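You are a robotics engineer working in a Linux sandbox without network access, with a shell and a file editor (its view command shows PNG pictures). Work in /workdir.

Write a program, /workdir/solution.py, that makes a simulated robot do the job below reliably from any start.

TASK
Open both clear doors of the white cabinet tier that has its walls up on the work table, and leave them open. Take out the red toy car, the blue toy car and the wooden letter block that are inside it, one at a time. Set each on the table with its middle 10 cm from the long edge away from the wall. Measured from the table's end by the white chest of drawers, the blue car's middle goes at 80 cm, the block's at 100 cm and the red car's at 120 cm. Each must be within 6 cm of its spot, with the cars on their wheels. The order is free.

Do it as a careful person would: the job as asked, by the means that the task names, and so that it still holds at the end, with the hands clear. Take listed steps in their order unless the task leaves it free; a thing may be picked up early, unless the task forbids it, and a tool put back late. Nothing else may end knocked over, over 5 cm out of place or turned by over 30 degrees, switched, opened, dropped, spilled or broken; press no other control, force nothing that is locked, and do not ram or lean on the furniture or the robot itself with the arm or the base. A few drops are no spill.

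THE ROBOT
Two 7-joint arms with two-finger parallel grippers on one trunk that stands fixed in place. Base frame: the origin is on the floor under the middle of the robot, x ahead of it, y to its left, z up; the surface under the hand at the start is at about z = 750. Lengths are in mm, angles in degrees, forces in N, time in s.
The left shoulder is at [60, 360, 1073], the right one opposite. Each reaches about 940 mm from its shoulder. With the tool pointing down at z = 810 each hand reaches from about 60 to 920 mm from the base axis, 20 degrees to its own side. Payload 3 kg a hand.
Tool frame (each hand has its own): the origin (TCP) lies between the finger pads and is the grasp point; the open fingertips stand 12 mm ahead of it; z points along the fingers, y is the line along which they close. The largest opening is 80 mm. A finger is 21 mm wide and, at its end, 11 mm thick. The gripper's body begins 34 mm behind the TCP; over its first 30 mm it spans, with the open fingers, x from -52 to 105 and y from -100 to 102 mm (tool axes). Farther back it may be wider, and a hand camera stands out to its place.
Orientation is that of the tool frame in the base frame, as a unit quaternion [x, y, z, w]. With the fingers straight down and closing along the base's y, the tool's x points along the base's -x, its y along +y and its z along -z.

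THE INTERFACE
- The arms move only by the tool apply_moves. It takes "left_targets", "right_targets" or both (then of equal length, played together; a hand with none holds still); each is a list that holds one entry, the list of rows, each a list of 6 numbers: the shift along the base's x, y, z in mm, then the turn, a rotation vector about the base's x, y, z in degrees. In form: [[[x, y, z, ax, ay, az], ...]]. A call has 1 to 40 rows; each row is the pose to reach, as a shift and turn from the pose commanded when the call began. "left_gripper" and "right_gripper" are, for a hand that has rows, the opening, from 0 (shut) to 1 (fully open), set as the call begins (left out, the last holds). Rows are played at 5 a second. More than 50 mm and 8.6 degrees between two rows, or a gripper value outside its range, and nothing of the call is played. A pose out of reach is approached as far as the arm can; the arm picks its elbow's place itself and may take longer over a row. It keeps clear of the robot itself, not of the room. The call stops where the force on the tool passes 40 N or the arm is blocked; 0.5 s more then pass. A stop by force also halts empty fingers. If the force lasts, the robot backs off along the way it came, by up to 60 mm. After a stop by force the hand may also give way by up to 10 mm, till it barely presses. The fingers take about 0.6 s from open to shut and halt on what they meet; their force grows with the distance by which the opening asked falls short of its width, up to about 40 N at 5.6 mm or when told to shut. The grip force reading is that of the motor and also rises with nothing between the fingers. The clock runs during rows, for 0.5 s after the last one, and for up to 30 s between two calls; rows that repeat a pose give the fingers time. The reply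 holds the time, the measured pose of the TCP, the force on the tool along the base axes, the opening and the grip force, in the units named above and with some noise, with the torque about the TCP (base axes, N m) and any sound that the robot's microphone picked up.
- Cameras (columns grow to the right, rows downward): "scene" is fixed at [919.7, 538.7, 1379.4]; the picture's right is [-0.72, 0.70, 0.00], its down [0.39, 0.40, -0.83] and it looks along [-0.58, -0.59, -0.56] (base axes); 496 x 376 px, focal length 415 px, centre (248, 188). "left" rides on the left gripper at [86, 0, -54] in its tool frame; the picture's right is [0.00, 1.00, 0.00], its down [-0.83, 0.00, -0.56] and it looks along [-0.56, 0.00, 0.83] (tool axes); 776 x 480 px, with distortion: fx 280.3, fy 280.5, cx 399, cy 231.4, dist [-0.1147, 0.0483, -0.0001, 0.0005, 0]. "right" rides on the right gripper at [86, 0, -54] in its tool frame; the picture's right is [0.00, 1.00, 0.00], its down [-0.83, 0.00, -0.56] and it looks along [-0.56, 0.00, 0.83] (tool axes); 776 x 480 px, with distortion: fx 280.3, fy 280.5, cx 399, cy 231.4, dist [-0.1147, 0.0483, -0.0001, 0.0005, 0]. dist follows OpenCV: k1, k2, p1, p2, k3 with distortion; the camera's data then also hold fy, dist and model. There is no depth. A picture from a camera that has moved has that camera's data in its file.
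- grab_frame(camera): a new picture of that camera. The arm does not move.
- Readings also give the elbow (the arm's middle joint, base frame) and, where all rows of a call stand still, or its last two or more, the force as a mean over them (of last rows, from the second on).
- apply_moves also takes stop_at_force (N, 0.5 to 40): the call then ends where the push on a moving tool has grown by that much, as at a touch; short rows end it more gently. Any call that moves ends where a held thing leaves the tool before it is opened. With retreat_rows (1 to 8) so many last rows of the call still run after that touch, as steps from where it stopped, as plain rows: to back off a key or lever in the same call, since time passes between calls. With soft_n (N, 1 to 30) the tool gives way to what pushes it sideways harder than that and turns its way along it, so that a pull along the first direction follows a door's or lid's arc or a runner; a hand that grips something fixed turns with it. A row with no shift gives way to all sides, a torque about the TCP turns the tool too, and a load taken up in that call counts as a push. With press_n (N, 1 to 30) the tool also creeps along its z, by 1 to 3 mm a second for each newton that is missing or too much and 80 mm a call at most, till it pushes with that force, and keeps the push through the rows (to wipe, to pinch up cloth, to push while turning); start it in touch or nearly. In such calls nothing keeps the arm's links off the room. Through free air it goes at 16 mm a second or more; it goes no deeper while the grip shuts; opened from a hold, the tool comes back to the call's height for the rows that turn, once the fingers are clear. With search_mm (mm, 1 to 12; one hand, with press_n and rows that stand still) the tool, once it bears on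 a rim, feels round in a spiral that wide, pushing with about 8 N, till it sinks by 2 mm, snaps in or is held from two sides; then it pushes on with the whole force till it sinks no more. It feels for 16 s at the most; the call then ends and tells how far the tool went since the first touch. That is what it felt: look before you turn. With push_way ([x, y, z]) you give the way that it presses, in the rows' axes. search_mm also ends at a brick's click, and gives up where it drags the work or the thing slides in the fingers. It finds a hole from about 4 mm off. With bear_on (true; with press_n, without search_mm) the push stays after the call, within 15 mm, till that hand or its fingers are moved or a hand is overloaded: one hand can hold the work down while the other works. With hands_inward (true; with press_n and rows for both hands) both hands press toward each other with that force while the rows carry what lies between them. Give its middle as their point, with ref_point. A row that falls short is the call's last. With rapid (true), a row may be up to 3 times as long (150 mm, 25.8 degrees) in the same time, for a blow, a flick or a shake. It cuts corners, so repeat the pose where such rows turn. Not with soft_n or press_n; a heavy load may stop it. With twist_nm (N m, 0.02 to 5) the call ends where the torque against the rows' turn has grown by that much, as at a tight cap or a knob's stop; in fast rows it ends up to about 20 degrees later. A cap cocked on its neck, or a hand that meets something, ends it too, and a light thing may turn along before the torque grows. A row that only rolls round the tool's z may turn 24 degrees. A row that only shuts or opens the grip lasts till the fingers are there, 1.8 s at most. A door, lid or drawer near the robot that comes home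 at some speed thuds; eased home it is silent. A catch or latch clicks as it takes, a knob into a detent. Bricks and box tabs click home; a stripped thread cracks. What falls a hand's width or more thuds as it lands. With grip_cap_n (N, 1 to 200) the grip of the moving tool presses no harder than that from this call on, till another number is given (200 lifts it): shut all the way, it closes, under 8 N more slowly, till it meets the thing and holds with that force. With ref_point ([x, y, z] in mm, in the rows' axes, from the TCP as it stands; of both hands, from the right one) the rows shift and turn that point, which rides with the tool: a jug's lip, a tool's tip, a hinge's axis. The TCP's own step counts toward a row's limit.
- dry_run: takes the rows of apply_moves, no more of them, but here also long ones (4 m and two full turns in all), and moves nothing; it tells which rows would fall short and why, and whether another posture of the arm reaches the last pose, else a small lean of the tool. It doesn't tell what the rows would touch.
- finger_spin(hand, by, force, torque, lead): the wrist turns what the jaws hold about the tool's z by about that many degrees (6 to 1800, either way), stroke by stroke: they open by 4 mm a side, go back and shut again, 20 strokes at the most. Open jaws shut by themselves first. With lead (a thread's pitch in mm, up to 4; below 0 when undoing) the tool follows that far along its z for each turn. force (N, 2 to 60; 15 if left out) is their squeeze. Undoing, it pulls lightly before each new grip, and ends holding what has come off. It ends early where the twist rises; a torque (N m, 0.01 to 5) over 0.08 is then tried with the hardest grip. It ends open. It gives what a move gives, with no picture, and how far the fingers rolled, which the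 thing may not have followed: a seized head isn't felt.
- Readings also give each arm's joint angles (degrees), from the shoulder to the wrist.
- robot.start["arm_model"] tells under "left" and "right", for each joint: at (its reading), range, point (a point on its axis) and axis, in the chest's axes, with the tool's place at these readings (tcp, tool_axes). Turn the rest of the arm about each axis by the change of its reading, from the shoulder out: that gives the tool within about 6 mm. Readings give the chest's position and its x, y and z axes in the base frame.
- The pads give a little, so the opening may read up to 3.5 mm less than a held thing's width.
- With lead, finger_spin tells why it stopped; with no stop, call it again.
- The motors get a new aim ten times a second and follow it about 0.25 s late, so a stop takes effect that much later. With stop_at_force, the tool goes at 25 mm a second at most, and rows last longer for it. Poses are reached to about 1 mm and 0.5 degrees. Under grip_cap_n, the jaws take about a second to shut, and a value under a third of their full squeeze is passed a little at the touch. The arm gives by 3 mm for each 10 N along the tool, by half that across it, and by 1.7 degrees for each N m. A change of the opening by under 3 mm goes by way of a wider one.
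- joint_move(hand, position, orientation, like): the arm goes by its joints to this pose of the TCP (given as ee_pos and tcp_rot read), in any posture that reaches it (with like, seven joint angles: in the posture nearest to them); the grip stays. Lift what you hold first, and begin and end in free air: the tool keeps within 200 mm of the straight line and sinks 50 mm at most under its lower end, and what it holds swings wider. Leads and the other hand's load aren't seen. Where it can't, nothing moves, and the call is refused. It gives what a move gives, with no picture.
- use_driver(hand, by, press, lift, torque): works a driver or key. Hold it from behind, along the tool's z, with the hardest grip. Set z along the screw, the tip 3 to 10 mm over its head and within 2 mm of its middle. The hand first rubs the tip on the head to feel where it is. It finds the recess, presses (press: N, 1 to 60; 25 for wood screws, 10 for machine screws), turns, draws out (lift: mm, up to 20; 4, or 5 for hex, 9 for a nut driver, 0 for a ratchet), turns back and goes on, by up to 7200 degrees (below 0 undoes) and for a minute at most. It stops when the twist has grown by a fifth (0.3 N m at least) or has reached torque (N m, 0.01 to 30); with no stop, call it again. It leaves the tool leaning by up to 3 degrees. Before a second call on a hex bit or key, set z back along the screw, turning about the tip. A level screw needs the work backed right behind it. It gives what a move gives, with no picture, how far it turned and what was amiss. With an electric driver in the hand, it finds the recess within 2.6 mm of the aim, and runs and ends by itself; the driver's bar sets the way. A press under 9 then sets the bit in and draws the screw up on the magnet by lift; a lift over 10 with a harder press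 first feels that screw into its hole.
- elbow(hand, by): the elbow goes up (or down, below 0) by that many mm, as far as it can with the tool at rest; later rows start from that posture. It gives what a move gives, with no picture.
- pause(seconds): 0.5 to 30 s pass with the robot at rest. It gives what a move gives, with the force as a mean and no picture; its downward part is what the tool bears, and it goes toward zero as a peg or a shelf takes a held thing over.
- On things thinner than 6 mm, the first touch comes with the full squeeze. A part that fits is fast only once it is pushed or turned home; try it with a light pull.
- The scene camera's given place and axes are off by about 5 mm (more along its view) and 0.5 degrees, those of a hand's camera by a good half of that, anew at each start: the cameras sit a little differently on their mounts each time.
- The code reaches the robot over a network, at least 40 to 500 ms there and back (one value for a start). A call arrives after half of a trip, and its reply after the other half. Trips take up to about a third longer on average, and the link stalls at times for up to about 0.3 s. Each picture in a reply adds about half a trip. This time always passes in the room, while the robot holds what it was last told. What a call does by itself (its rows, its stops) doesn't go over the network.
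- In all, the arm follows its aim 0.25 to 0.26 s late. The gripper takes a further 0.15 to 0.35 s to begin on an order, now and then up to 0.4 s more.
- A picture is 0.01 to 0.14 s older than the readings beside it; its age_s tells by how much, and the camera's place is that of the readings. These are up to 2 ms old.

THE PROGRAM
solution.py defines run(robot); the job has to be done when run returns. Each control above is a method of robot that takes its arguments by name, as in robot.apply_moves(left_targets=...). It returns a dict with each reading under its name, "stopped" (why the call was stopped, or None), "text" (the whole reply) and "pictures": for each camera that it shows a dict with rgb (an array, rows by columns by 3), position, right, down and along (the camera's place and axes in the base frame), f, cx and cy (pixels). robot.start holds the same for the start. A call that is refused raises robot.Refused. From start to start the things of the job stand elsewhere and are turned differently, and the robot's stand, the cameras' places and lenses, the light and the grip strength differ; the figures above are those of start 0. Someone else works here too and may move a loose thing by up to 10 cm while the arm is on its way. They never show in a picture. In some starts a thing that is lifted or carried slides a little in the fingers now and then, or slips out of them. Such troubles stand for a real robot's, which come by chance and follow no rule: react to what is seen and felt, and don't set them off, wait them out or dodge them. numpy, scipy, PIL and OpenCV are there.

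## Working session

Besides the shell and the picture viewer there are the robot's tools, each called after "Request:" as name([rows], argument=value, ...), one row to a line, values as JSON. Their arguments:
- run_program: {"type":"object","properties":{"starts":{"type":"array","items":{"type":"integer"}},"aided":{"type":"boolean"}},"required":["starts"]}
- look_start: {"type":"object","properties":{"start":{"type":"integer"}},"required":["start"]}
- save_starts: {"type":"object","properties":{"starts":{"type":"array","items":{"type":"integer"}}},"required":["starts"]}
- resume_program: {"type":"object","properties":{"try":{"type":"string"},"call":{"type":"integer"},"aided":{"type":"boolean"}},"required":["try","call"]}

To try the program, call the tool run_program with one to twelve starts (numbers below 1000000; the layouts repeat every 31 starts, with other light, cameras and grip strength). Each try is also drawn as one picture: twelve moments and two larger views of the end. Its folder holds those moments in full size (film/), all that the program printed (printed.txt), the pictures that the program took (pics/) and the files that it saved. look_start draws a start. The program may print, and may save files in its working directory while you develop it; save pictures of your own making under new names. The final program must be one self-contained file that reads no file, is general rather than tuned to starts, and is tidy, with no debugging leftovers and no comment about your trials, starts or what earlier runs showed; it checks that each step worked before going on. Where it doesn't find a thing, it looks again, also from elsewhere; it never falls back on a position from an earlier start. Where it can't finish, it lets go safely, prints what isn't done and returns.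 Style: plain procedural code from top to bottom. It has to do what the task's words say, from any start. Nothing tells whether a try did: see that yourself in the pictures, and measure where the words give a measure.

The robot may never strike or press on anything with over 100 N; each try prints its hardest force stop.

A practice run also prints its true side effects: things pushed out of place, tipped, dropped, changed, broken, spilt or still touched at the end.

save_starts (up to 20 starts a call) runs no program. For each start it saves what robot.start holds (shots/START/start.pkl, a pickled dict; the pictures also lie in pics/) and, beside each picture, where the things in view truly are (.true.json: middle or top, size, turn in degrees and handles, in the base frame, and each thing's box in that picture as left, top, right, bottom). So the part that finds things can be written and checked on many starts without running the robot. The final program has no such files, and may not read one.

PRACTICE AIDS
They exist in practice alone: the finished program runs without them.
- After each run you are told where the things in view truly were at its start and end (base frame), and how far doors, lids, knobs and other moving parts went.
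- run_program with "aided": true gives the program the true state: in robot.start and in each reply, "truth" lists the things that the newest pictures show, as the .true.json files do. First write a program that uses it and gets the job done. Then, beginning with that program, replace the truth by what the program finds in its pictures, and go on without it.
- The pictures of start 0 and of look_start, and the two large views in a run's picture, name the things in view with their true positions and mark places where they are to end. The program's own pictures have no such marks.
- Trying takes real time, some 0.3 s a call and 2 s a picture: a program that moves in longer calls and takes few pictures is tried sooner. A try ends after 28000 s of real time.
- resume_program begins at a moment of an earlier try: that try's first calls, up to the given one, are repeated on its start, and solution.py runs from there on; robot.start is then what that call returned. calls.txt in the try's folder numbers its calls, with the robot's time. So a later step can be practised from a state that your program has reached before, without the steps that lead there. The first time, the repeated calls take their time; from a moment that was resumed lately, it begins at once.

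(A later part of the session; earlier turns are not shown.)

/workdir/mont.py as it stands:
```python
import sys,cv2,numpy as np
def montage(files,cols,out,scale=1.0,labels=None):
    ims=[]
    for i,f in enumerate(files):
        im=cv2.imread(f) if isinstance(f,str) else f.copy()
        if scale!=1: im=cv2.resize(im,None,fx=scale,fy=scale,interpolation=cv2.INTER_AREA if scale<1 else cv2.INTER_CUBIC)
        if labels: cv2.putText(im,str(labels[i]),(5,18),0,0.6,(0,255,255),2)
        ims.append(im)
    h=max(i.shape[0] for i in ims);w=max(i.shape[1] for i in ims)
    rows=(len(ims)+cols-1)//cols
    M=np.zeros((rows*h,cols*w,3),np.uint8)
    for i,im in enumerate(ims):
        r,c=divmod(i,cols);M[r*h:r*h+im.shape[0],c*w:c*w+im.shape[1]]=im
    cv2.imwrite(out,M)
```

View /workdir/view/a.png

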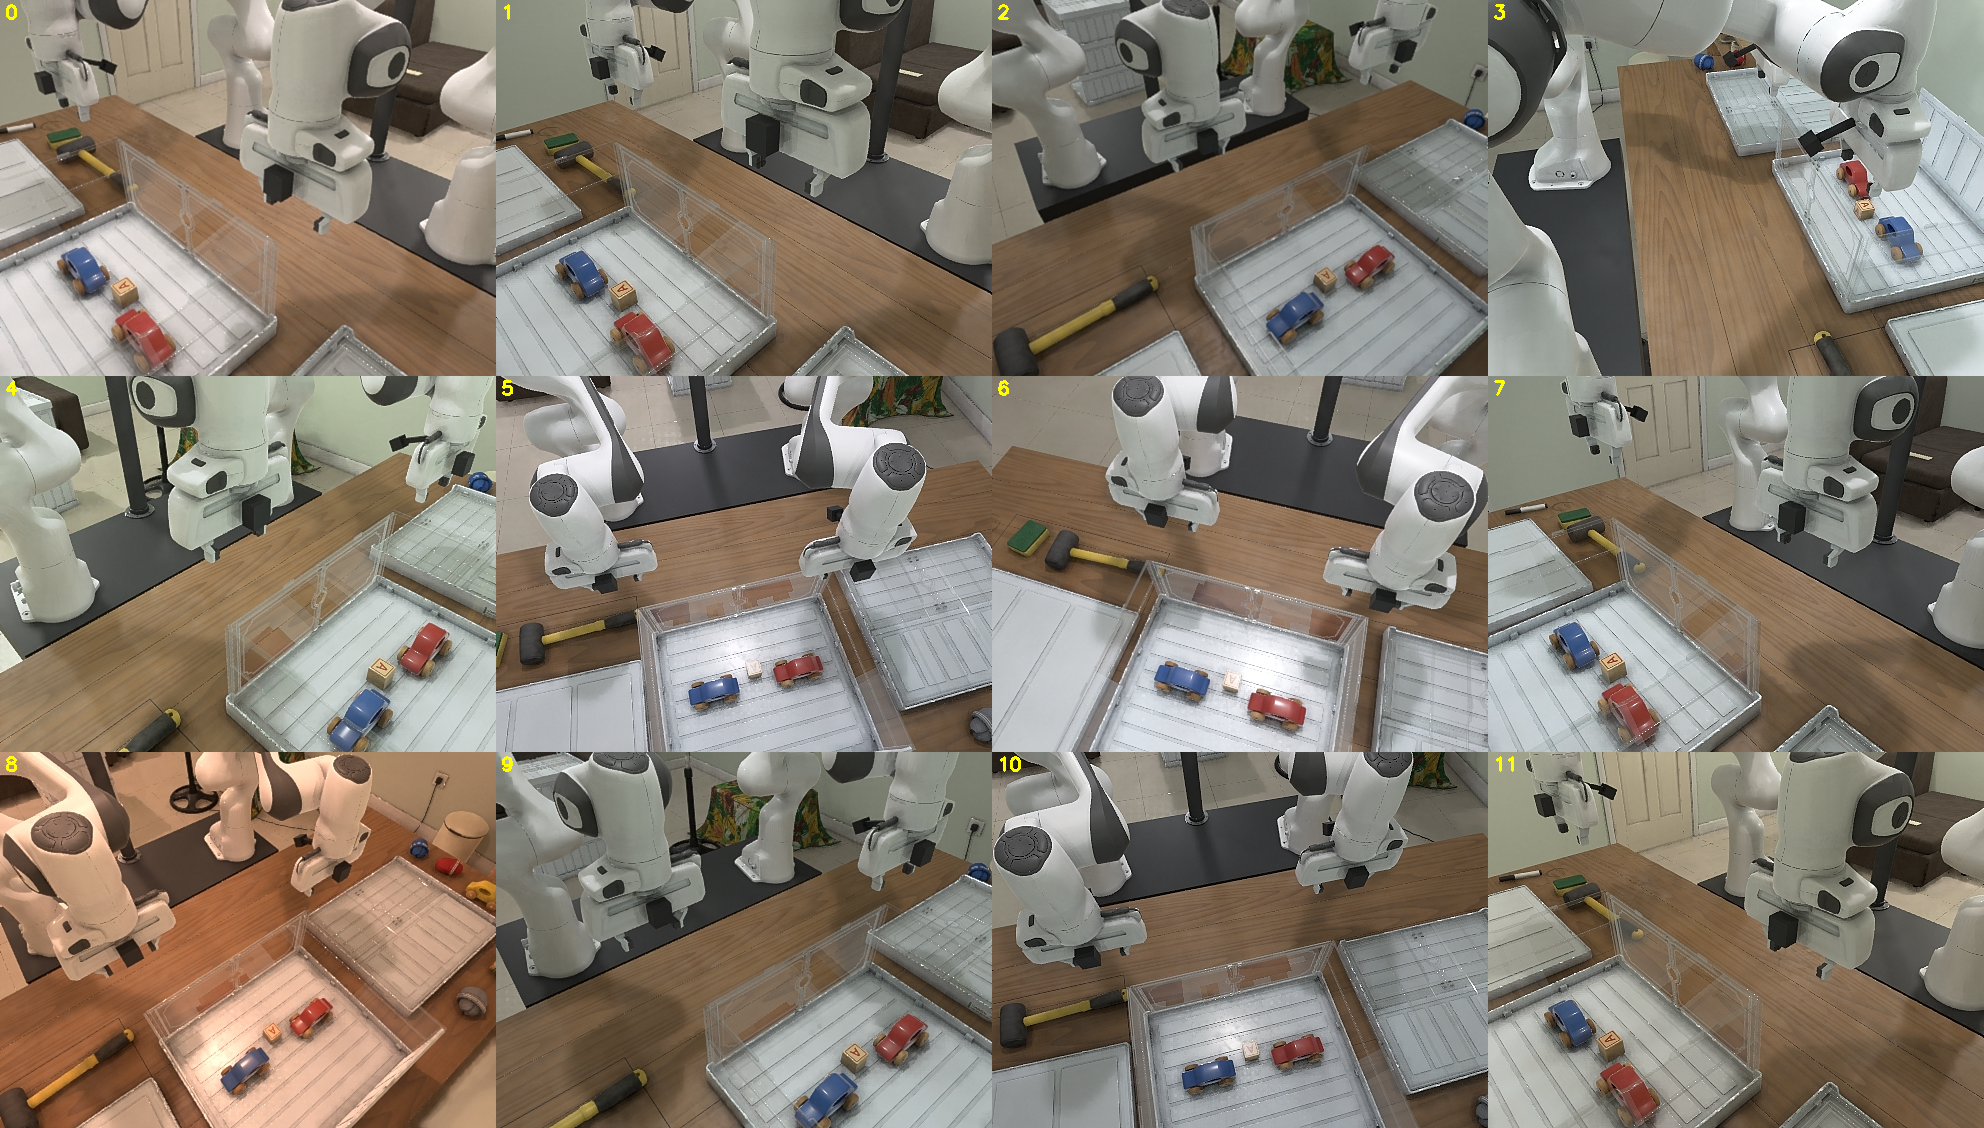

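```bash
cd /workdir; cat > tab.py <<'E'
import json,pickle,glob,sys,os
for s in sorted(int(x) for x in os.listdir('shots')):
    d=pickle.load(open(f'shots/{s}/start.pkl','rb'))
    th={}
    for c in ['scene','left','right']:
        for t in json.load(open(f'shots/{s}/pics/000_{c}.true.json'))['things']:
            th[(t['name'],tuple(t.get('centre',t.get('top'))))]=t
    o=f'{s:3d} '
    for (n,c),t in sorted(th.items()):
        if n=='base tier door frame': o+=f"frame {c[:2]} ax{t['axis']} "
        if n=='letter block': o+=f"blk {c[:2]} {t['yaw']} "
        if n=='toy car': o+=f"car {c[:2]} {t['yaw']} "
        if n.startswith('work'): o+=f"tab {c} {t['yaw']} "
    print(o, d['chest position'])
names=set()
for f in glob.glob('shots/*/pics/*.true.json'):
    for t in json.load(open(f))['things']: names.add(t['name'])
print(names)
E
python3 tab.py; python3 -c "
from mont import *
S=list(range(0,31,3))+[8]
montage([f'shots/{s}/pics/000_left.png' for s in S],3,'view/a.png',0.85,S)
"
```

```text
  0 frame (559.0, 0.0) ax[0.0, -1.0, 0.0] blk (710.0, 0.0) -90.0 car (740.0, -110.0) -90.0 car (740.0, 110.0) -90.0 tab (305.0, 0.0, 750.0) -90.0  [-0.0, 0.1, 1073.0]
  1 frame (558.0, 0.0) ax[0.0, -1.0, 0.0] blk (709.0, 0.0) -90.0 car (739.0, -110.0) -90.0 car (739.0, 110.0) -90.0 tab (305.0, 0.0, 750.0) -90.0  [-0.1, 0.0, 1073.2]
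  2 frame (615.0, 0.0) ax[0.0, -1.0, 0.0] blk (766.0, 0.0) -90.0 car (796.0, -110.0) -90.0 car (796.0, 110.0) -90.0 tab (355.0, 0.0, 750.0) -90.0  [0.2, -0.0, 1072.9]
  3 frame (584.0, -35.0) ax[0.0, -1.0, 0.0] blk (735.0, -35.0) -90.0 car (765.0, -145.0) -90.0 car (765.0, 75.0) -90.0 tab (305.0, 0.0, 750.0) -90.0  [0.0, -0.2, 1073.0]
  4 frame (561.0, -50.0) ax[0.0, -1.0, 0.0] blk (712.0, -50.0) -90.0 car (742.0, -160.0) -90.0 car (742.0, 60.0) -90.0 tab (305.0, -50.0, 750.0) -90.0  [-0.0, 0.0, 1072.9]
  5 frame (584.0, -42.0) ax[0.0, -1.0, 0.0] blk (735.0, -42.0) -90.0 car (765.0, -152.0) -90.0 car (765.0, 68.0) -90.0 tab (305.0, 0.0, 750.0) -90.0  [-0.1, -0.1, 1072.9]
  6 frame (584.0, -47.0) ax[0.0, -1.0, 0.0] blk (735.0, -47.0) -90.0 car (765.0, -157.0) -90.0 car (765.0, 63.0) -90.0 tab (305.0, 0.0, 750.0) -90.0  [0.0, 0.0, 1073.0]
  7 frame (584.0, -22.0) ax[0.0, -1.0, 0.0] blk (735.0, -22.0) -90.0 car (765.0, -132.0) -90.0 car (765.0, 88.0) -90.0 tab (305.0, 0.0, 750.0) -90.0  [0.1, -0.0, 1072.9]
  8 frame (584.0, -25.0) ax[0.0, -1.0, 0.0] blk (735.0, -25.0) -90.0 car (765.0, -135.0) -90.0 car (765.0, 85.0) -90.0 tab (305.0, 0.0, 750.0) -90.0  [0.2, -0.1, 1072.9]
  9 frame (584.0, -26.0) ax[0.0, -1.0, 0.0] blk (735.0, -26.0) -90.0 car (765.0, -136.0) -90.0 car (765.0, 84.0) -90.0 tab (305.0, -50.0, 750.0) -90.0  [-0.1, -0.0, 1073.0]
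 10 frame (584.0, -33.0) ax[0.0, -1.0, 0.0] blk (735.0, -33.0) -90.0 car (765.0, -143.0) -90.0 car (765.0, 77.0) -90.0 tab (305.0, 0.0, 750.0) -90.0  [0.0, -0.2, 1073.0]
 11 frame (608.0, 0.0) ax[0.0, -1.0, 0.0] blk (759.0, 0.0) -90.0 car (789.0, -110.0) -90.0 car (789.0, 110.0) -90.0 tab (305.0, 0.0, 750.0) -90.0  [-0.0, 0.0, 1072.7]
 12 frame (597.0, 0.0) ax[0.0, -1.0, 0.0] blk (748.0, 0.0) -90.0 car (778.0, -110.0) -90.0 car (778.0, 110.0) -90.0 tab (305.0, 0.0, 750.0) -90.0  [0.1, -0.0, 1072.9]
 13 frame (584.0, -43.0) ax[0.0, -1.0, 0.0] blk (735.0, -43.0) -90.0 car (765.0, -153.0) -90.0 car (765.0, 67.0) -90.0 tab (305.0, 0.0, 750.0) -90.0  [0.1, -0.0, 1072.9]
 14 frame (608.0, 0.0) ax[0.0, -1.0, 0.0] blk (759.0, 0.0) -90.0 car (789.0, -110.0) -90.0 car (789.0, 110.0) -90.0 tab (355.0, 0.0, 750.0) -90.0  [-0.1, 0.1, 1072.9]
 15 frame (561.0, 0.0) ax[0.0, -1.0, 0.0] blk (712.0, 0.0) -90.0 car (742.0, -110.0) -90.0 car (742.0, 110.0) -90.0 tab (305.0, 0.0, 750.0) -90.0  [0.1, 0.0, 1073.1]
 16 frame (563.0, -50.0) ax[0.0, -1.0, 0.0] blk (714.0, -50.0) -90.0 car (744.0, -160.0) -90.0 car (744.0, 60.0) -90.0 tab (305.0, -50.0, 750.0) -90.0  [0.0, 0.0, 1072.9]
 17 frame (604.0, 0.0) ax[0.0, -1.0, 0.0] blk (755.0, 0.0) -90.0 car (785.0, -110.0) -90.0 car (785.0, 110.0) -90.0 tab (355.0, 0.0, 750.0) -90.0  [0.1, -0.1, 1073.0]
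 18 frame (584.0, -89.0) ax[0.0, -1.0, 0.0] blk (735.0, -89.0) -90.0 car (765.0, -199.0) -90.0 car (765.0, 21.0) -90.0 tab (305.0, -50.0, 750.0) -90.0  [-0.0, -0.0, 1073.0]
 19 frame (584.0, -49.0) ax[0.0, -1.0, 0.0] blk (735.0, -49.0) -90.0 car (765.0, -159.0) -90.0 car (765.0, 61.0) -90.0 tab (305.0, 0.0, 750.0) -90.0  [-0.1, 0.0, 1073.0]
 20 frame (584.0, 19.0) ax[0.0, -1.0, 0.0] blk (735.0, 19.0) -90.0 car (765.0, -91.0) -90.0 car (765.0, 129.0) -90.0 tab (305.0, 0.0, 750.0) -90.0  [0.1, 0.1, 1073.0]
 21 frame (584.0, -36.0) ax[0.0, -1.0, 0.0] blk (735.0, -36.0) -90.0 car (765.0, -146.0) -90.0 car (765.0, 74.0) -90.0 tab (305.0, 0.0, 750.0) -90.0  [-0.1, -0.1, 1072.9]
 22 frame (584.0, -94.0) ax[0.0, -1.0, 0.0] blk (735.0, -94.0) -90.0 car (765.0, -204.0) -90.0 car (765.0, 16.0) -90.0 tab (305.0, -50.0, 750.0) -90.0  [0.1, 0.0, 1072.8]
 23 frame (634.0, 16.0) ax[0.0, -1.0, 0.0] blk (785.0, 16.0) -90.0 car (815.0, -94.0) -90.0 car (815.0, 126.0) -90.0 tab (355.0, 0.0, 750.0) -90.0  [-0.1, 0.0, 1072.8]
 24 frame (584.0, -40.0) ax[0.0, -1.0, 0.0] blk (735.0, -40.0) -90.0 car (765.0, -150.0) -90.0 car (765.0, 70.0) -90.0 tab (305.0, 0.0, 750.0) -90.0  [-0.1, 0.1, 1073.1]
 25 frame (584.0, -30.0) ax[0.0, -1.0, 0.0] blk (735.0, -30.0) -90.0 car (765.0, -140.0) -90.0 car (765.0, 80.0) -90.0 tab (305.0, 0.0, 750.0) -90.0  [-0.0, 0.1, 1072.9]
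 26 frame (584.0, -36.0) ax[0.0, -1.0, 0.0] blk (735.0, -36.0) -90.0 car (765.0, -146.0) -90.0 car (765.0, 74.0) -90.0 tab (305.0, 0.0, 750.0) -90.0  [-0.1, 0.3, 1073.0]
 27 frame (584.0, -94.0) ax[0.0, -1.0, 0.0] blk (735.0, -94.0) -90.0 car (765.0, -204.0) -90.0 car (765.0, 16.0) -90.0 tab (305.0, -50.0, 750.0) -90.0  [0.1, 0.0, 1073.0]
 28 frame (634.0, 16.0) ax[0.0, -1.0, 0.0] blk (785.0, 16.0) -90.0 car (815.0, -94.0) -90.0 car (815.0, 126.0) -90.0 tab (355.0, 0.0, 750.0) -90.0  [-0.0, 0.0, 1073.1]
 29 frame (584.0, -40.0) ax[0.0, -1.0, 0.0] blk (735.0, -40.0) -90.0 car (765.0, -150.0) -90.0 car (765.0, 70.0) -90.0 tab (305.0, 0.0, 750.0) -90.0  [-0.2, -0.1, 1073.0]
 30 frame (584.0, -30.0) ax[0.0, -1.0, 0.0] blk (735.0, -30.0) -90.0 car (765.0, -140.0) -90.0 car (765.0, 80.0) -90.0 tab (305.0, 0.0, 750.0) -90.0  [-0.0, 0.1, 1072.9]
 31 frame (559.0, 0.0) ax[0.0, -1.0, 0.0] blk (710.0, 0.0) -90.0 car (740.0, -110.0) -90.0 car (740.0, 110.0) -90.0 tab (305.0, 0.0, 750.0) -90.0  [0.1, -0.3, 1073.0]
 32 frame (558.0, 0.0) ax[0.0, -1.0, 0.0] blk (709.0, 0.0) -90.0 car (739.0, -110.0) -90.0 car (739.0, 110.0) -90.0 tab (305.0, 0.0, 750.0) -90.0  [0.1, -0.0, 1073.0]
 33 frame (615.0, 0.0) ax[0.0, -1.0, 0.0] blk (766.0, 0.0) -90.0 car (796.0, -110.0) -90.0 car (796.0, 110.0) -90.0 tab (355.0, 0.0, 750.0) -90.0  [-0.1, 0.1, 1072.9]
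 34 frame (584.0, -35.0) ax[0.0, -1.0, 0.0] blk (735.0, -35.0) -90.0 car (765.0, -145.0) -90.0 car (765.0, 75.0) -90.0 tab (305.0, 0.0, 750.0) -90.0  [-0.1, 0.0, 1073.1]
 35 frame (561.0, -50.0) ax[0.0, -1.0, 0.0] blk (712.0, -50.0) -90.0 car (742.0, -160.0) -90.0 car (742.0, 60.0) -90.0 tab (305.0, -50.0, 750.0) -90.0  [-0.0, 0.3, 1073.1]
 36 frame (584.0, -42.0) ax[0.0, -1.0, 0.0] blk (735.0, -42.0) -90.0 car (765.0, -152.0) -90.0 car (765.0, 68.0) -90.0 tab (305.0, 0.0, 750.0) -90.0  [-0.1, 0.1, 1073.0]
 37 frame (584.0, -47.0) ax[0.0, -1.0, 0.0] blk (735.0, -47.0) -90.0 car (765.0, -157.0) -90.0 car (765.0, 63.0) -90.0 tab (305.0, 0.0, 750.0) -90.0  [-0.0, 0.1, 1073.0]
 38 frame (584.0, -22.0) ax[0.0, -1.0, 0.0] blk (735.0, -22.0) -90.0 car (765.0, -132.0) -90.0 car (765.0, 88.0) -90.0 tab (305.0, 0.0, 750.0) -90.0  [-0.1, -0.1, 1073.0]
 39 frame (584.0, -25.0) ax[0.0, -1.0, 0.0] blk (735.0, -25.0) -90.0 car (765.0, -135.0) -90.0 car (765.0, 85.0) -90.0 tab (305.0, 0.0, 750.0) -90.0  [0.0, 0.1, 1073.1]
{'base tier left side panel', 'base tier front snap bead', 'base tier left snap bead', 'base tier right side panel', 'rubber mallet', 'next tier', 'base tier door frame', 'base tier right door', 'base tier left door', 'base tier back snap bead', 'next tier right door', 'next tier door frame', 'base tier right snap bead', 'work table front strip', 'cabinet lid', 'next tier back snap bead', 'base tier', 'letter block', 'base tier back panel', 'next tier right side panel', 'toy car'}
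```

View /workdir/view/a.png

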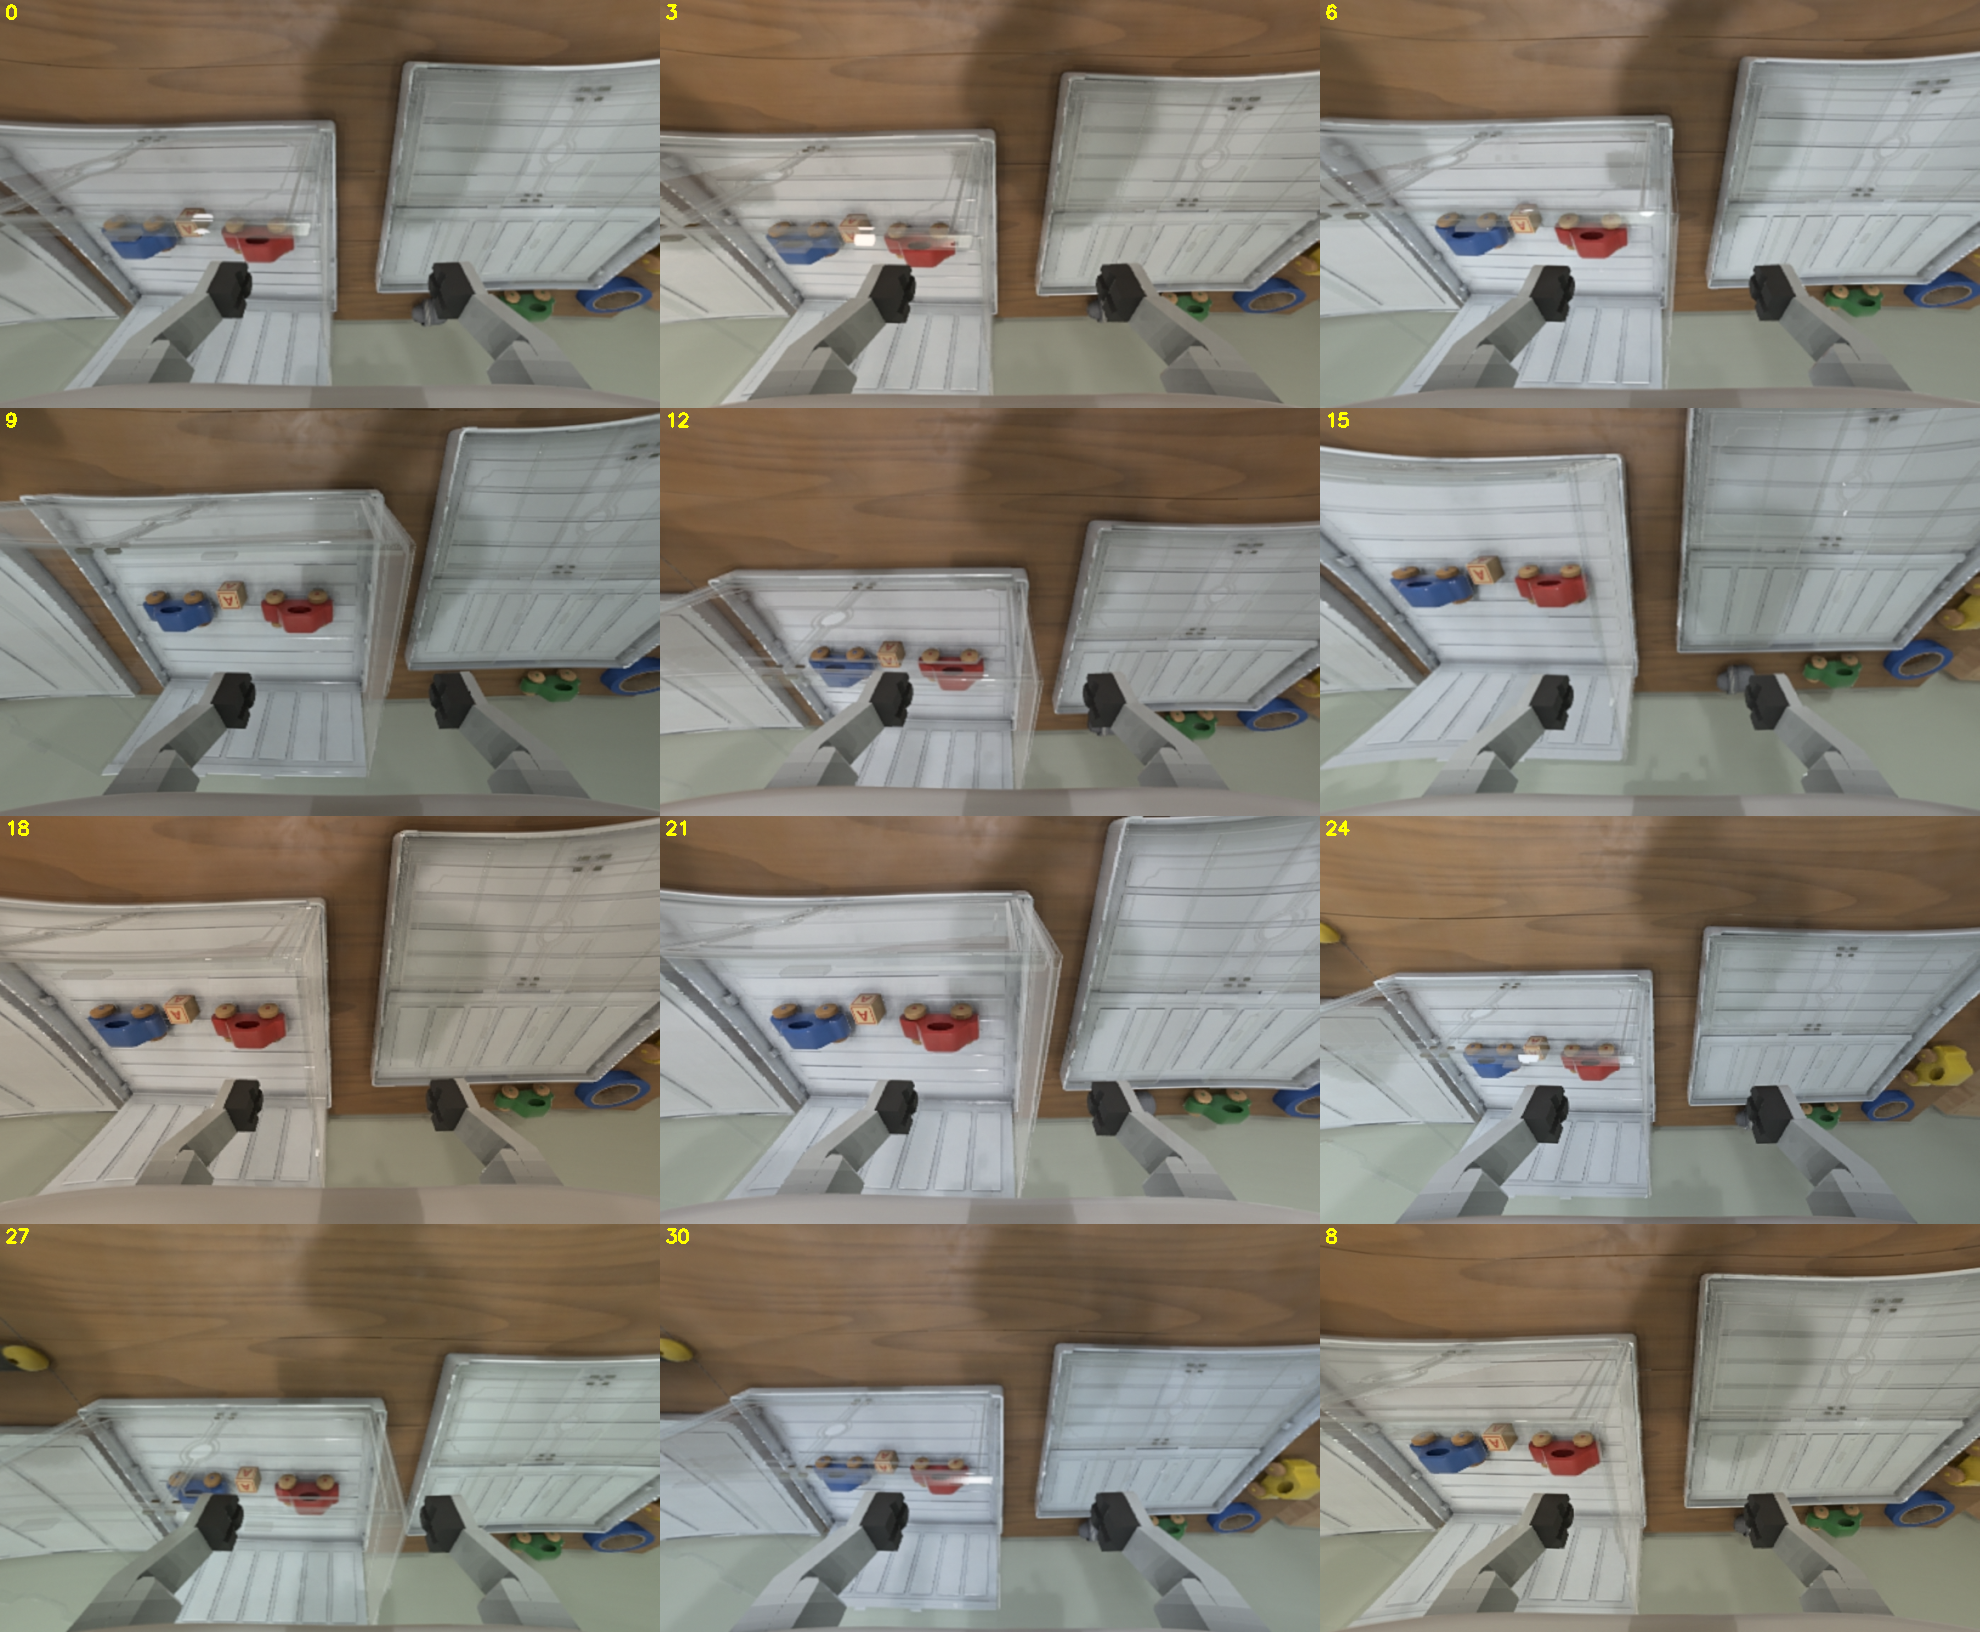

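```bash
cd /workdir; python3 - <<'E'
import json,glob
seen={}
for s in [0,31,1,32,3,15]:
  for f in glob.glob(f'shots/{s}/pics/*.true.json'):
    for t in json.load(open(f))['things']:
        if t['name'] not in seen: seen[t['name']]=(s,t)
for f in glob.glob(f'shots/*/pics/*.true.json'):
    for t in json.load(open(f))['things']:
        if t['name'] not in seen: seen[t['name']]=(f,t)
for k,v in seen.items():
    if k in('base tier','next tier','cabinet lid','base tier back panel','base tier back snap bead'): print(v)
E
cat > lib0.py <<'E'
import numpy as np, json, pickle
from scipy.spatial.transform import Rotation as Rot, Slerp
DOWN=Rot.from_quat([0,1,0,0])
S={}
def ori(yaw=0,pitch=0,roll=0):
    # pitch>0: fingers lean forward (+x before yaw)
    return Rot.from_euler('z',yaw,degrees=True)*Rot.from_euler('y',-pitch,degrees=True)*Rot.from_euler('x',roll,degrees=True)*DOWN
def note(r):
    S.update({k:v for k,v in r.items() if k!='pictures'}); return r
def pose(h): return np.array(S[h+'_ee_pos'],float),Rot.from_quat(S[h+'_tcp_rot'])
def rows_to(h,way,step=40,turn=8):
    p0,R0=pose(h); p,R=p0,R0; rows=[]
    for q,Q in way:
        q=np.array(q,float); Q=Q if Q is not None else R
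        d=(Q*R.inv()).as_rotvec()
        n=max(1,int(np.ceil(max(np.linalg.norm(q-p)/step,np.degrees(np.linalg.norm(d))/turn))))
        for i in range(1,n+1):
            Ri=Rot.from_rotvec(d*i/n)*R
            rows.append([*(p+(q-p)*i/n-p0),*(Ri*R0.inv()).as_rotvec(degrees=True)])
        p,R=q,Q
    return [[float(x) for x in r] for r in rows]
def go(robot,h,way,grip=None,step=40,turn=8,**kw):
    rows=rows_to(h,way,step,turn)
    a={h+'_targets':[rows]}
    if grip is not None: a[h+'_gripper']=grip
    r=note(robot.apply_moves(**a,**kw))
    print('GO',h,np.round(way[-1][0]),'->',r[h+'_ee_pos'],'F',r[h+'_ft_force'],'w',r[h+'_width'],'stop',r['stopped'],'t',r['time_s'],'J',r[h+'_joint angles'],list(r.get('pictures',{})))
    return r
E
cat > body.py <<'E'
def run(robot):
    note(robot.start)
    r=go(robot,'left',[((450,300,1100),ori())]); print(r['text']); print(r.keys())
    r=go(robot,'right',[((500,-400,1150),ori(-60,10))])
    r=robot.grab_frame(camera='right'); print(r['text']); print(r.keys())
    r=go(robot,'right',[((400,-600,1100),ori(-90,10))]); robot.grab_frame(camera='right')
    r=go(robot,'left',[((400,60,1080),ori())]); robot.grab_frame(camera='left')
    r=go(robot,'left',[((430,0,900),ori(0,40))]); robot.grab_frame(camera='left')
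    r=go(robot,'left',[((510,40,850),ori(-20,45))]); robot.grab_frame(camera='left')
    r=go(robot,'left',[((430,100,900),ori(-40,30))]); robot.grab_frame(camera='left');robot.grab_frame(camera='scene')
    r=go(robot,'left',[((400,100,1050),ori(0,0)),((600,0,1030),ori(0,-20))]); robot.grab_frame(camera='left')
    r=go(robot,'left',[((300,200,1050),ori(0,-15))]); robot.grab_frame(camera='left')
    print(robot.dry_run(left_targets=[[[0,0,-200,0,0,0]]]))
E
cat lib0.py body.py > solution.py
```

```text
(31, {'name': 'base tier', 'centre': [760.0, 0.0, 769.0], 'size': [486.0, 420.0, 38.0], 'yaw': -90.0, 'tilt': 0, 'foot_top_z': [750.0, 788.0], 'box': [205, 197, 467, 376]})
('shots/33/pics/000_scene.true.json', {'name': 'base tier back snap bead', 'centre': [1015.0, 0.0, 967.0], 'moves': 'slides', 'axis': [0.0, 0.0, -1.0], 'now': 0.0, 'shut_open': [0.0, 4.0]})
('shots/8/pics/000_scene.true.json', {'name': 'next tier', 'centre': [710.0, 545.0, 769.0], 'size': [486.0, 420.0, 38.0], 'yaw': -90.0, 'tilt': 0, 'foot_top_z': [750.0, 788.0], 'box': [303, 104, 496, 265]})
('shots/24/pics/000_scene.true.json', {'name': 'cabinet lid', 'centre': [840.0, -570.0, 762.0], 'size': [486.0, 420.0, 24.0], 'yaw': -92.0, 'tilt': 0, 'foot_top_z': [750.0, 774.0], 'box': [0, 141, 109, 255]})
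('shots/38/pics/000_scene.true.json', {'name': 'base tier back panel', 'centre': [986.0, -22.0, 866.0], 'handles': [[986.0, -22.0, 962.0]], 'moves': 'turns', 'axis': [0.0, 1.0, 0.0], 'pivot': [986.0, -22.0, 768.0], 'now': 90.0, 'shut_open': [0.0, 90.0], 'box': [0, 199, 9, 208]})
```

Request:
run_program(starts=[0], aided=true)

```text
start 0: the program ran to its end; ended at 26 s after 19 calls; force stops 0; side effects: none; picture: runs/004_start0/film.png
truly, at the start (base frame, mm): base tier left door middle [559.0, 109.0, 871.0], turned to 0.0 degrees (shut 0.0, open 150.0); base tier right door middle [559.0, -109.0, 871.0], turned to 0.0 degrees (shut 0.0, open 150.0); toy car middle [740.0, 110.0, 794.0], turned -90.0 degrees; work table front strip top [305.0, 0.0, 750.0], turned -90.0 degrees; toy car middle [740.0, -110.0, 794.0], turned -90.0 degrees; letter block middle [710.0, 0.0, 781.0], turned -90.0 degrees; base tier right snap bead middle [760.0, -233.0, 967.0], slid to 0.0 (shut 0.0, open 4.0); base tier right side panel middle [760.0, -235.0, 872.0], turned to 90.0 degrees (shut 0.0, open 90.0); base tier left snap bead middle [760.0, 233.0, 967.0], slid to 0.0 (shut 0.0, open 4.0); base tier front snap bead middle [561.0, 0.0, 967.0], slid to 0.0 (shut 0.0, open 4.0); base tier left side panel middle [760.0, 235.0, 872.0], turned to 90.0 degrees (shut 0.0, open 90.0); base tier door frame middle [559.0, 0.0, 846.0], turned to 90.0 degrees (shut 0.0, open 90.0); next tier right door middle [587.0, 461.0, 768.0], turned to -0.0 degrees (shut 0.0, open 150.0); next tier right side panel middle [685.0, 428.0, 779.0], turned to -0.0 degrees (shut 0.0, open 90.0); rubber mallet middle [515.0, -470.0, 779.0], turned -86.0 degrees; next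 tier door frame middle [562.0, 570.0, 768.0], turned to -0.0 degrees (shut 0.0, open 90.0)
truly, at the end (base frame, mm): base tier left door middle [559.0, 109.0, 871.0], turned to 0.0 degrees (shut 0.0, open 150.0); base tier right door middle [559.0, -109.0, 871.0], turned to 0.0 degrees (shut 0.0, open 150.0); toy car middle [740.0, 110.0, 794.0], turned -90.0 degrees; work table front strip top [305.0, 0.0, 750.0], turned -90.0 degrees; toy car middle [740.0, -110.0, 794.0], turned -90.0 degrees; letter block middle [710.0, 0.0, 781.0], turned -90.0 degrees; rubber mallet middle [515.0, -470.0, 779.0], turned -86.0 degrees; sponge middle [510.0, -720.0, 766.0]; base tier door frame middle [559.0, 0.0, 846.0], turned to 90.0 degrees (shut 0.0, open 90.0)
truly, parts that move: base tier left door turns from 0 (shut) to 150 (open) degrees: 0 at the start, 0 to 0 on the way, 0 at the end; base tier right door turns from 0 (shut) to 150 (open) degrees: 0 at the start, 0 to 0 on the way, 0 at the end; base tier right snap bead slides from 0 (shut) to 4 (open) mm: 0 at the start, 0 to 0 on the way, 0 at the end; base tier right side panel turns from 0 (shut) to 90 (open) degrees: 90 at the start, 90 to 90 on the way, 90 at the end; base tier left snap bead slides from 0 (shut) to 4 (open) mm: 0 at the start, 0 to 0 on the way, 0 at the end; base tier front snap bead slides from 0 (shut) to 4 (open) mm: 0 at the start, 0 to 0 on the way, 0 at the end; base tier left side panel turns from 0 (shut) to 90 (open) degrees: 90 at the start, 90 to 90 on the way, 90 at the end; base tier door frame turns from 0 (shut) to 90 (open) degrees: 90 at the start, 90 to 90 on the way, 90 at the end
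 []
GO left [ 400   60 1080] -> [401.8, 63.9, 1086.1] F [0.7, 0.3, 0.3] w 80.0 stop None t 8.8 J [15.5, -18.6, 23.7, 134.6, 8.1, 62.8, 34.5] []
GO left [430   0 900] -> [431.9, -1.7, 896.5] F [0.1, -0.4, 0.5] w 80.0 stop None t 12.1 J [-54.5, -37.1, 107.1, 148.6, -6.2, -1.8, 69.5] []
GO left [510  40 850] -> [511.1, 37.5, 851.3] F [-0.3, 0.1, -0.2] w 80.0 stop None t 15.7 J [-56.1, -80.1, 108.4, 134.3, 133.9, 35.3, -55.1] []
GO left [430 100 900] -> [429.5, 102.9, 901.6] F [0.3, 1.0, 0.2] w 80.0 stop None t 17.8 J [-43.8, -68.1, 91.7, 154.5, 111.8, 55.8, -70.4] []
GO left [ 600    0 1030] -> [597.7, 1.4, 1027.4] F [-0.5, 0.2, -0.2] w 80.0 stop None t 22.1 J [-104.5, -58.0, 103.1, 75.0, 57.4, 107.1, 5.6] []
GO left [ 300  200 1050] -> [303.4, 198.7, 1051.6] F [0.1, -0.1, -0.4] w 80.0 stop None t 25.1 J [-38.2, -68.0, 53.0, 150.3, 44.7, 101.7, -15.1] []
{'stopped': None, 'text': 'every row is in reach', 'every row is in reach': '', 'truth': [{'name': 'base tier left door', 'centre': [559.0, 109.0, 871.0], 'handles': [[557.0, 16.0, 871.0]], 'moves': 'turns', 'axis': [0.0, 0.0, -1.0], 'pivot': [559.0, 213.0, 790.0], 'now': 0.0, 'shut_open': [0.0, 150.0]}, {'name': 'base tier right door', 'centre': [559.0, -109.0, 871.0], 'handles': [[557.0, -16.0, 871.0]], 'moves': 'turns', 'axis': [0.0, 0.0, 1.0], 'pivot': [559.0, -213.0, 790.0], 'now': 0.0, 'shut_open': [0.0, 150.0]}, {'name': 'toy car', 'centre': [740.0, 110.0, 794.0], 'size': [125.0, 62.0, 62.0], 'yaw': -90.0, 'tilt': 0, 'foot_top_z': [763.0, 825.0]}, {'name': 'work table front strip', 'top': [305.0, 0.0, 750.0], 'size': [1200.0, 240.0], 'yaw': -90.0}, {'name': 'toy car', 'centre': [740.0, -110.0, 794.0], 'size': [125.0, 62.0, 62.0], 'yaw': -90.0, 'tilt': 0, 'foot_top_z': [763.0, 825.0]}, {'name': 'letter block', 'centre':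 [710.0, 0.0, 781.0], 'size': [36.0, 36.0, 36.0], 'yaw': -90.0, 'tilt': 0, 'foot_top_z': [763.0, 799.0]}, {'name': 'rubber mallet', 'centre': [515.0, -470.0, 779.0], 'size': [319.0, 101.0, 58.0], 'yaw': -86.0, 'tilt': 0, 'foot_top_z': [750.0, 808.0], 'handles': [[508.0, -370.0, 765.0]]}, {'name': 'sponge', 'centre': [510.0, -720.0, 766.0], 'corners': [[559.0, -698.0, 753.0], [471.0, -683.0, 753.0], [461.0, -742.0, 767.0], [549.0, -757.0, 779.0]], 'top_z': 782.0}, {'name': 'base tier door frame', 'centre': [559.0, 0.0, 846.0], 'handles': [[559.0, 0.0, 963.0]], 'moves': 'turns', 'axis': [0.0, -1.0, 0.0], 'pivot': [559.0, 0.0, 768.0], 'now': 90.0, 'shut_open': [0.0, 90.0]}], 'pictures': {}}
```

```bash
cd /workdir; ls runs/004_start0 runs/004_start0/*/; cat runs/004_start0/calls.txt | cut -c1-200; head -c 2500 runs/004_start0/printed.txt; python3 -c "
from mont import *
import glob
F=sorted(glob.glob('runs/004_start0/pics/*.png'))
F=[f for f in F if '000_' not in f]
montage(F,3,'view/a.png',0.85,[f.split('/')[-1] for f in F])
"
```

```text
runs/004_start0:
calls.txt
film
film.png
pics
printed.txt
solution.py

runs/004_start0/film/:
00_0s.png
01_6s.png
02_6s.png
03_12s.png
04_12s.png
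05_18s.png
06_18s.png
07_18s.png
08_18s.png
09_25s.png
10_25s.png
11_26s.png

runs/004_start0/pics/:
000_left.json
000_left.png
000_right.json
000_right.png
000_scene.json
000_scene.png
003_right.json
003_right.png
006_right.json
006_right.png
008_left.json
008_left.png
011_left.json
011_left.png
013_left.json
013_left.png
016_left.json
016_left.png
017_scene.json
017_scene.png
019_left.json
019_left.png
022_left.json
022_left.png
1 1.5 s apply_moves
2 3.9 s apply_moves
3 4.1 s grab_frame
4 6.2 s apply_moves
5 6.5 s grab_frame
6 8.8 s apply_moves
7 9.1 s grab_frame
8 12.1 s apply_moves
9 12.3 s grab_frame
10 15.7 s apply_moves
11 15.9 s grab_frame
12 17.8 s apply_moves
13 18.1 s grab_frame
14 18.5 s grab_frame
15 22.1 s apply_moves
16 22.4 s grab_frame
17 25.1 s apply_moves
18 25.4 s grab_frame
19 25.8 s dry_run
GO left [ 450  300 1100] -> [447.3, 298.3, 1096.6] F [-0.5, 0.0, -0.2] w 80.0 stop None t 1.5 J [5.5, -28.8, 3.2, 143.6, 1.8, 65.1, 7.6] []
time_s: 1.5
left_ee_pos: [447.3, 298.3, 1096.6]
left_tcp_rot: [0.0, 1.0, -0.001, 0.001]
left_ft_force: [-0.5, 0.0, -0.2]
left_torque: [-0.01, 0.01, 0.01]
left_width: 80.0
left_grip_force: 0.1
left_joint angles: [5.5, -28.8, 3.2, 143.6, 1.8, 65.1, 7.6]
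left_elbow: [-21.9, 362.7, 1390.7]
right_ee_pos: [619.1, -290.0, 1034.1]
right_tcp_rot: [0.0, 1.0, 0.0, -0.001]
right_ft_force: [0.5, -0.6, -0.1]
right_torque: [-0.02, 0.0, -0.02]
right_width: 79.8
right_grip_force: 0.1
right_joint angles: [5.1, 4.8, 2.1, 118.2, -0.2, 57.0, 7.3]
right_elbow: [170.2, -345.2, 1381.0]
left joints allow a turn about the tool's z of: [270.0, -160.0]
chest position: [0.2, 0.1, 1073.0]
chest axes: [[1.0, 0.0, -0.0002], [0.0, 1.0, 0.0], [0.0002, 0.0, 1.0]]
dict_keys(['stopped', 'text', 'time_s', 'left_ee_pos', 'left_tcp_rot', 'left_ft_force', 'left_torque', 'left_width', 'left_grip_force', 'left_joint angles', 'left_elbow', 'right_ee_pos', 'right_tcp_rot', 'right_ft_force', 'right_torque', 'right_width', 'right_grip_force', 'right_joint angles', 'right_elbow', "left joints allow a turn about the tool's z of", 'chest position', 'chest axes', 'truth', 'pictures'])
GO right [ 500 -400 1150] -> [498.7, -400.0, 1151.6] F [0.2, -0.2, 0.3] w 79.8 stop None t 3.9 J [-4.3, -24.7, 2.0, 133.6, -8.4, 65.9, 60.8] []
taken
dict_keys(['stopped', 'text', 'taken', 'truth', 'pictures'])
GO right [ 400 -600 1100] -> [399.8, -599.0, 1096.9] F [-1.1, 0.2, 0.1] w 79.8 stop None t 6.2 J [-21.1, -27.8, -10.1, 143.7, -15.1, 59.4, 67.0] []
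GO left [ 400   60 1080] -> [401.8, 63.9, 1086.1] F [0.7, 0.3, 0.3] w 80.0 stop None t 8.8 J [15.5, -18.6, 23.7, 134.6, 8.1, 62.8, 34.5] []
GO left [430   0 900] -> [431.9, -1.7, 896.5] F [0.1, -0.4, 0.5] w 80.0 stop None t 12.1 J [-54.5, -37.1, 107.1, 148.6, -6.2, -1.8, 69.5] []
GO left [510  40 850] -> [511.1, 37.5, 851.3] F [-0.3, 0.1, -0.2] w 80.0 stop None t 15.7 J [-56.1, -80.1, 108.4, 134.3, 133.9, 35.3, -55.1] []
GO left [430 100 900] -> [429.5, 102.9, 901.6] F [0.3, 1.0, 0.2] w 80.0 stop None t 17.8 J [-43.8, -68.1, 91.7, 154.5, 111.8, 55.8, -70.4] []
GO left [ 600    0 1030] -> [597.7, 1.4, 1027.4] F [-0.5, 0.2, -0.2] w 80.0 stop None t 22.1 J [-104.5, -58.0, 103.1, 75.0, 57.4, 107.1, 5.6] []
GO left [ 300  200 1050] -> [303.4, 198.7, 1051.6] F [0.1, -0.1, -0.4] w 80.0 stop None t 25.1 J [-38.2, -68.0, 53.0, 150.3, 44.7, 101.7
```

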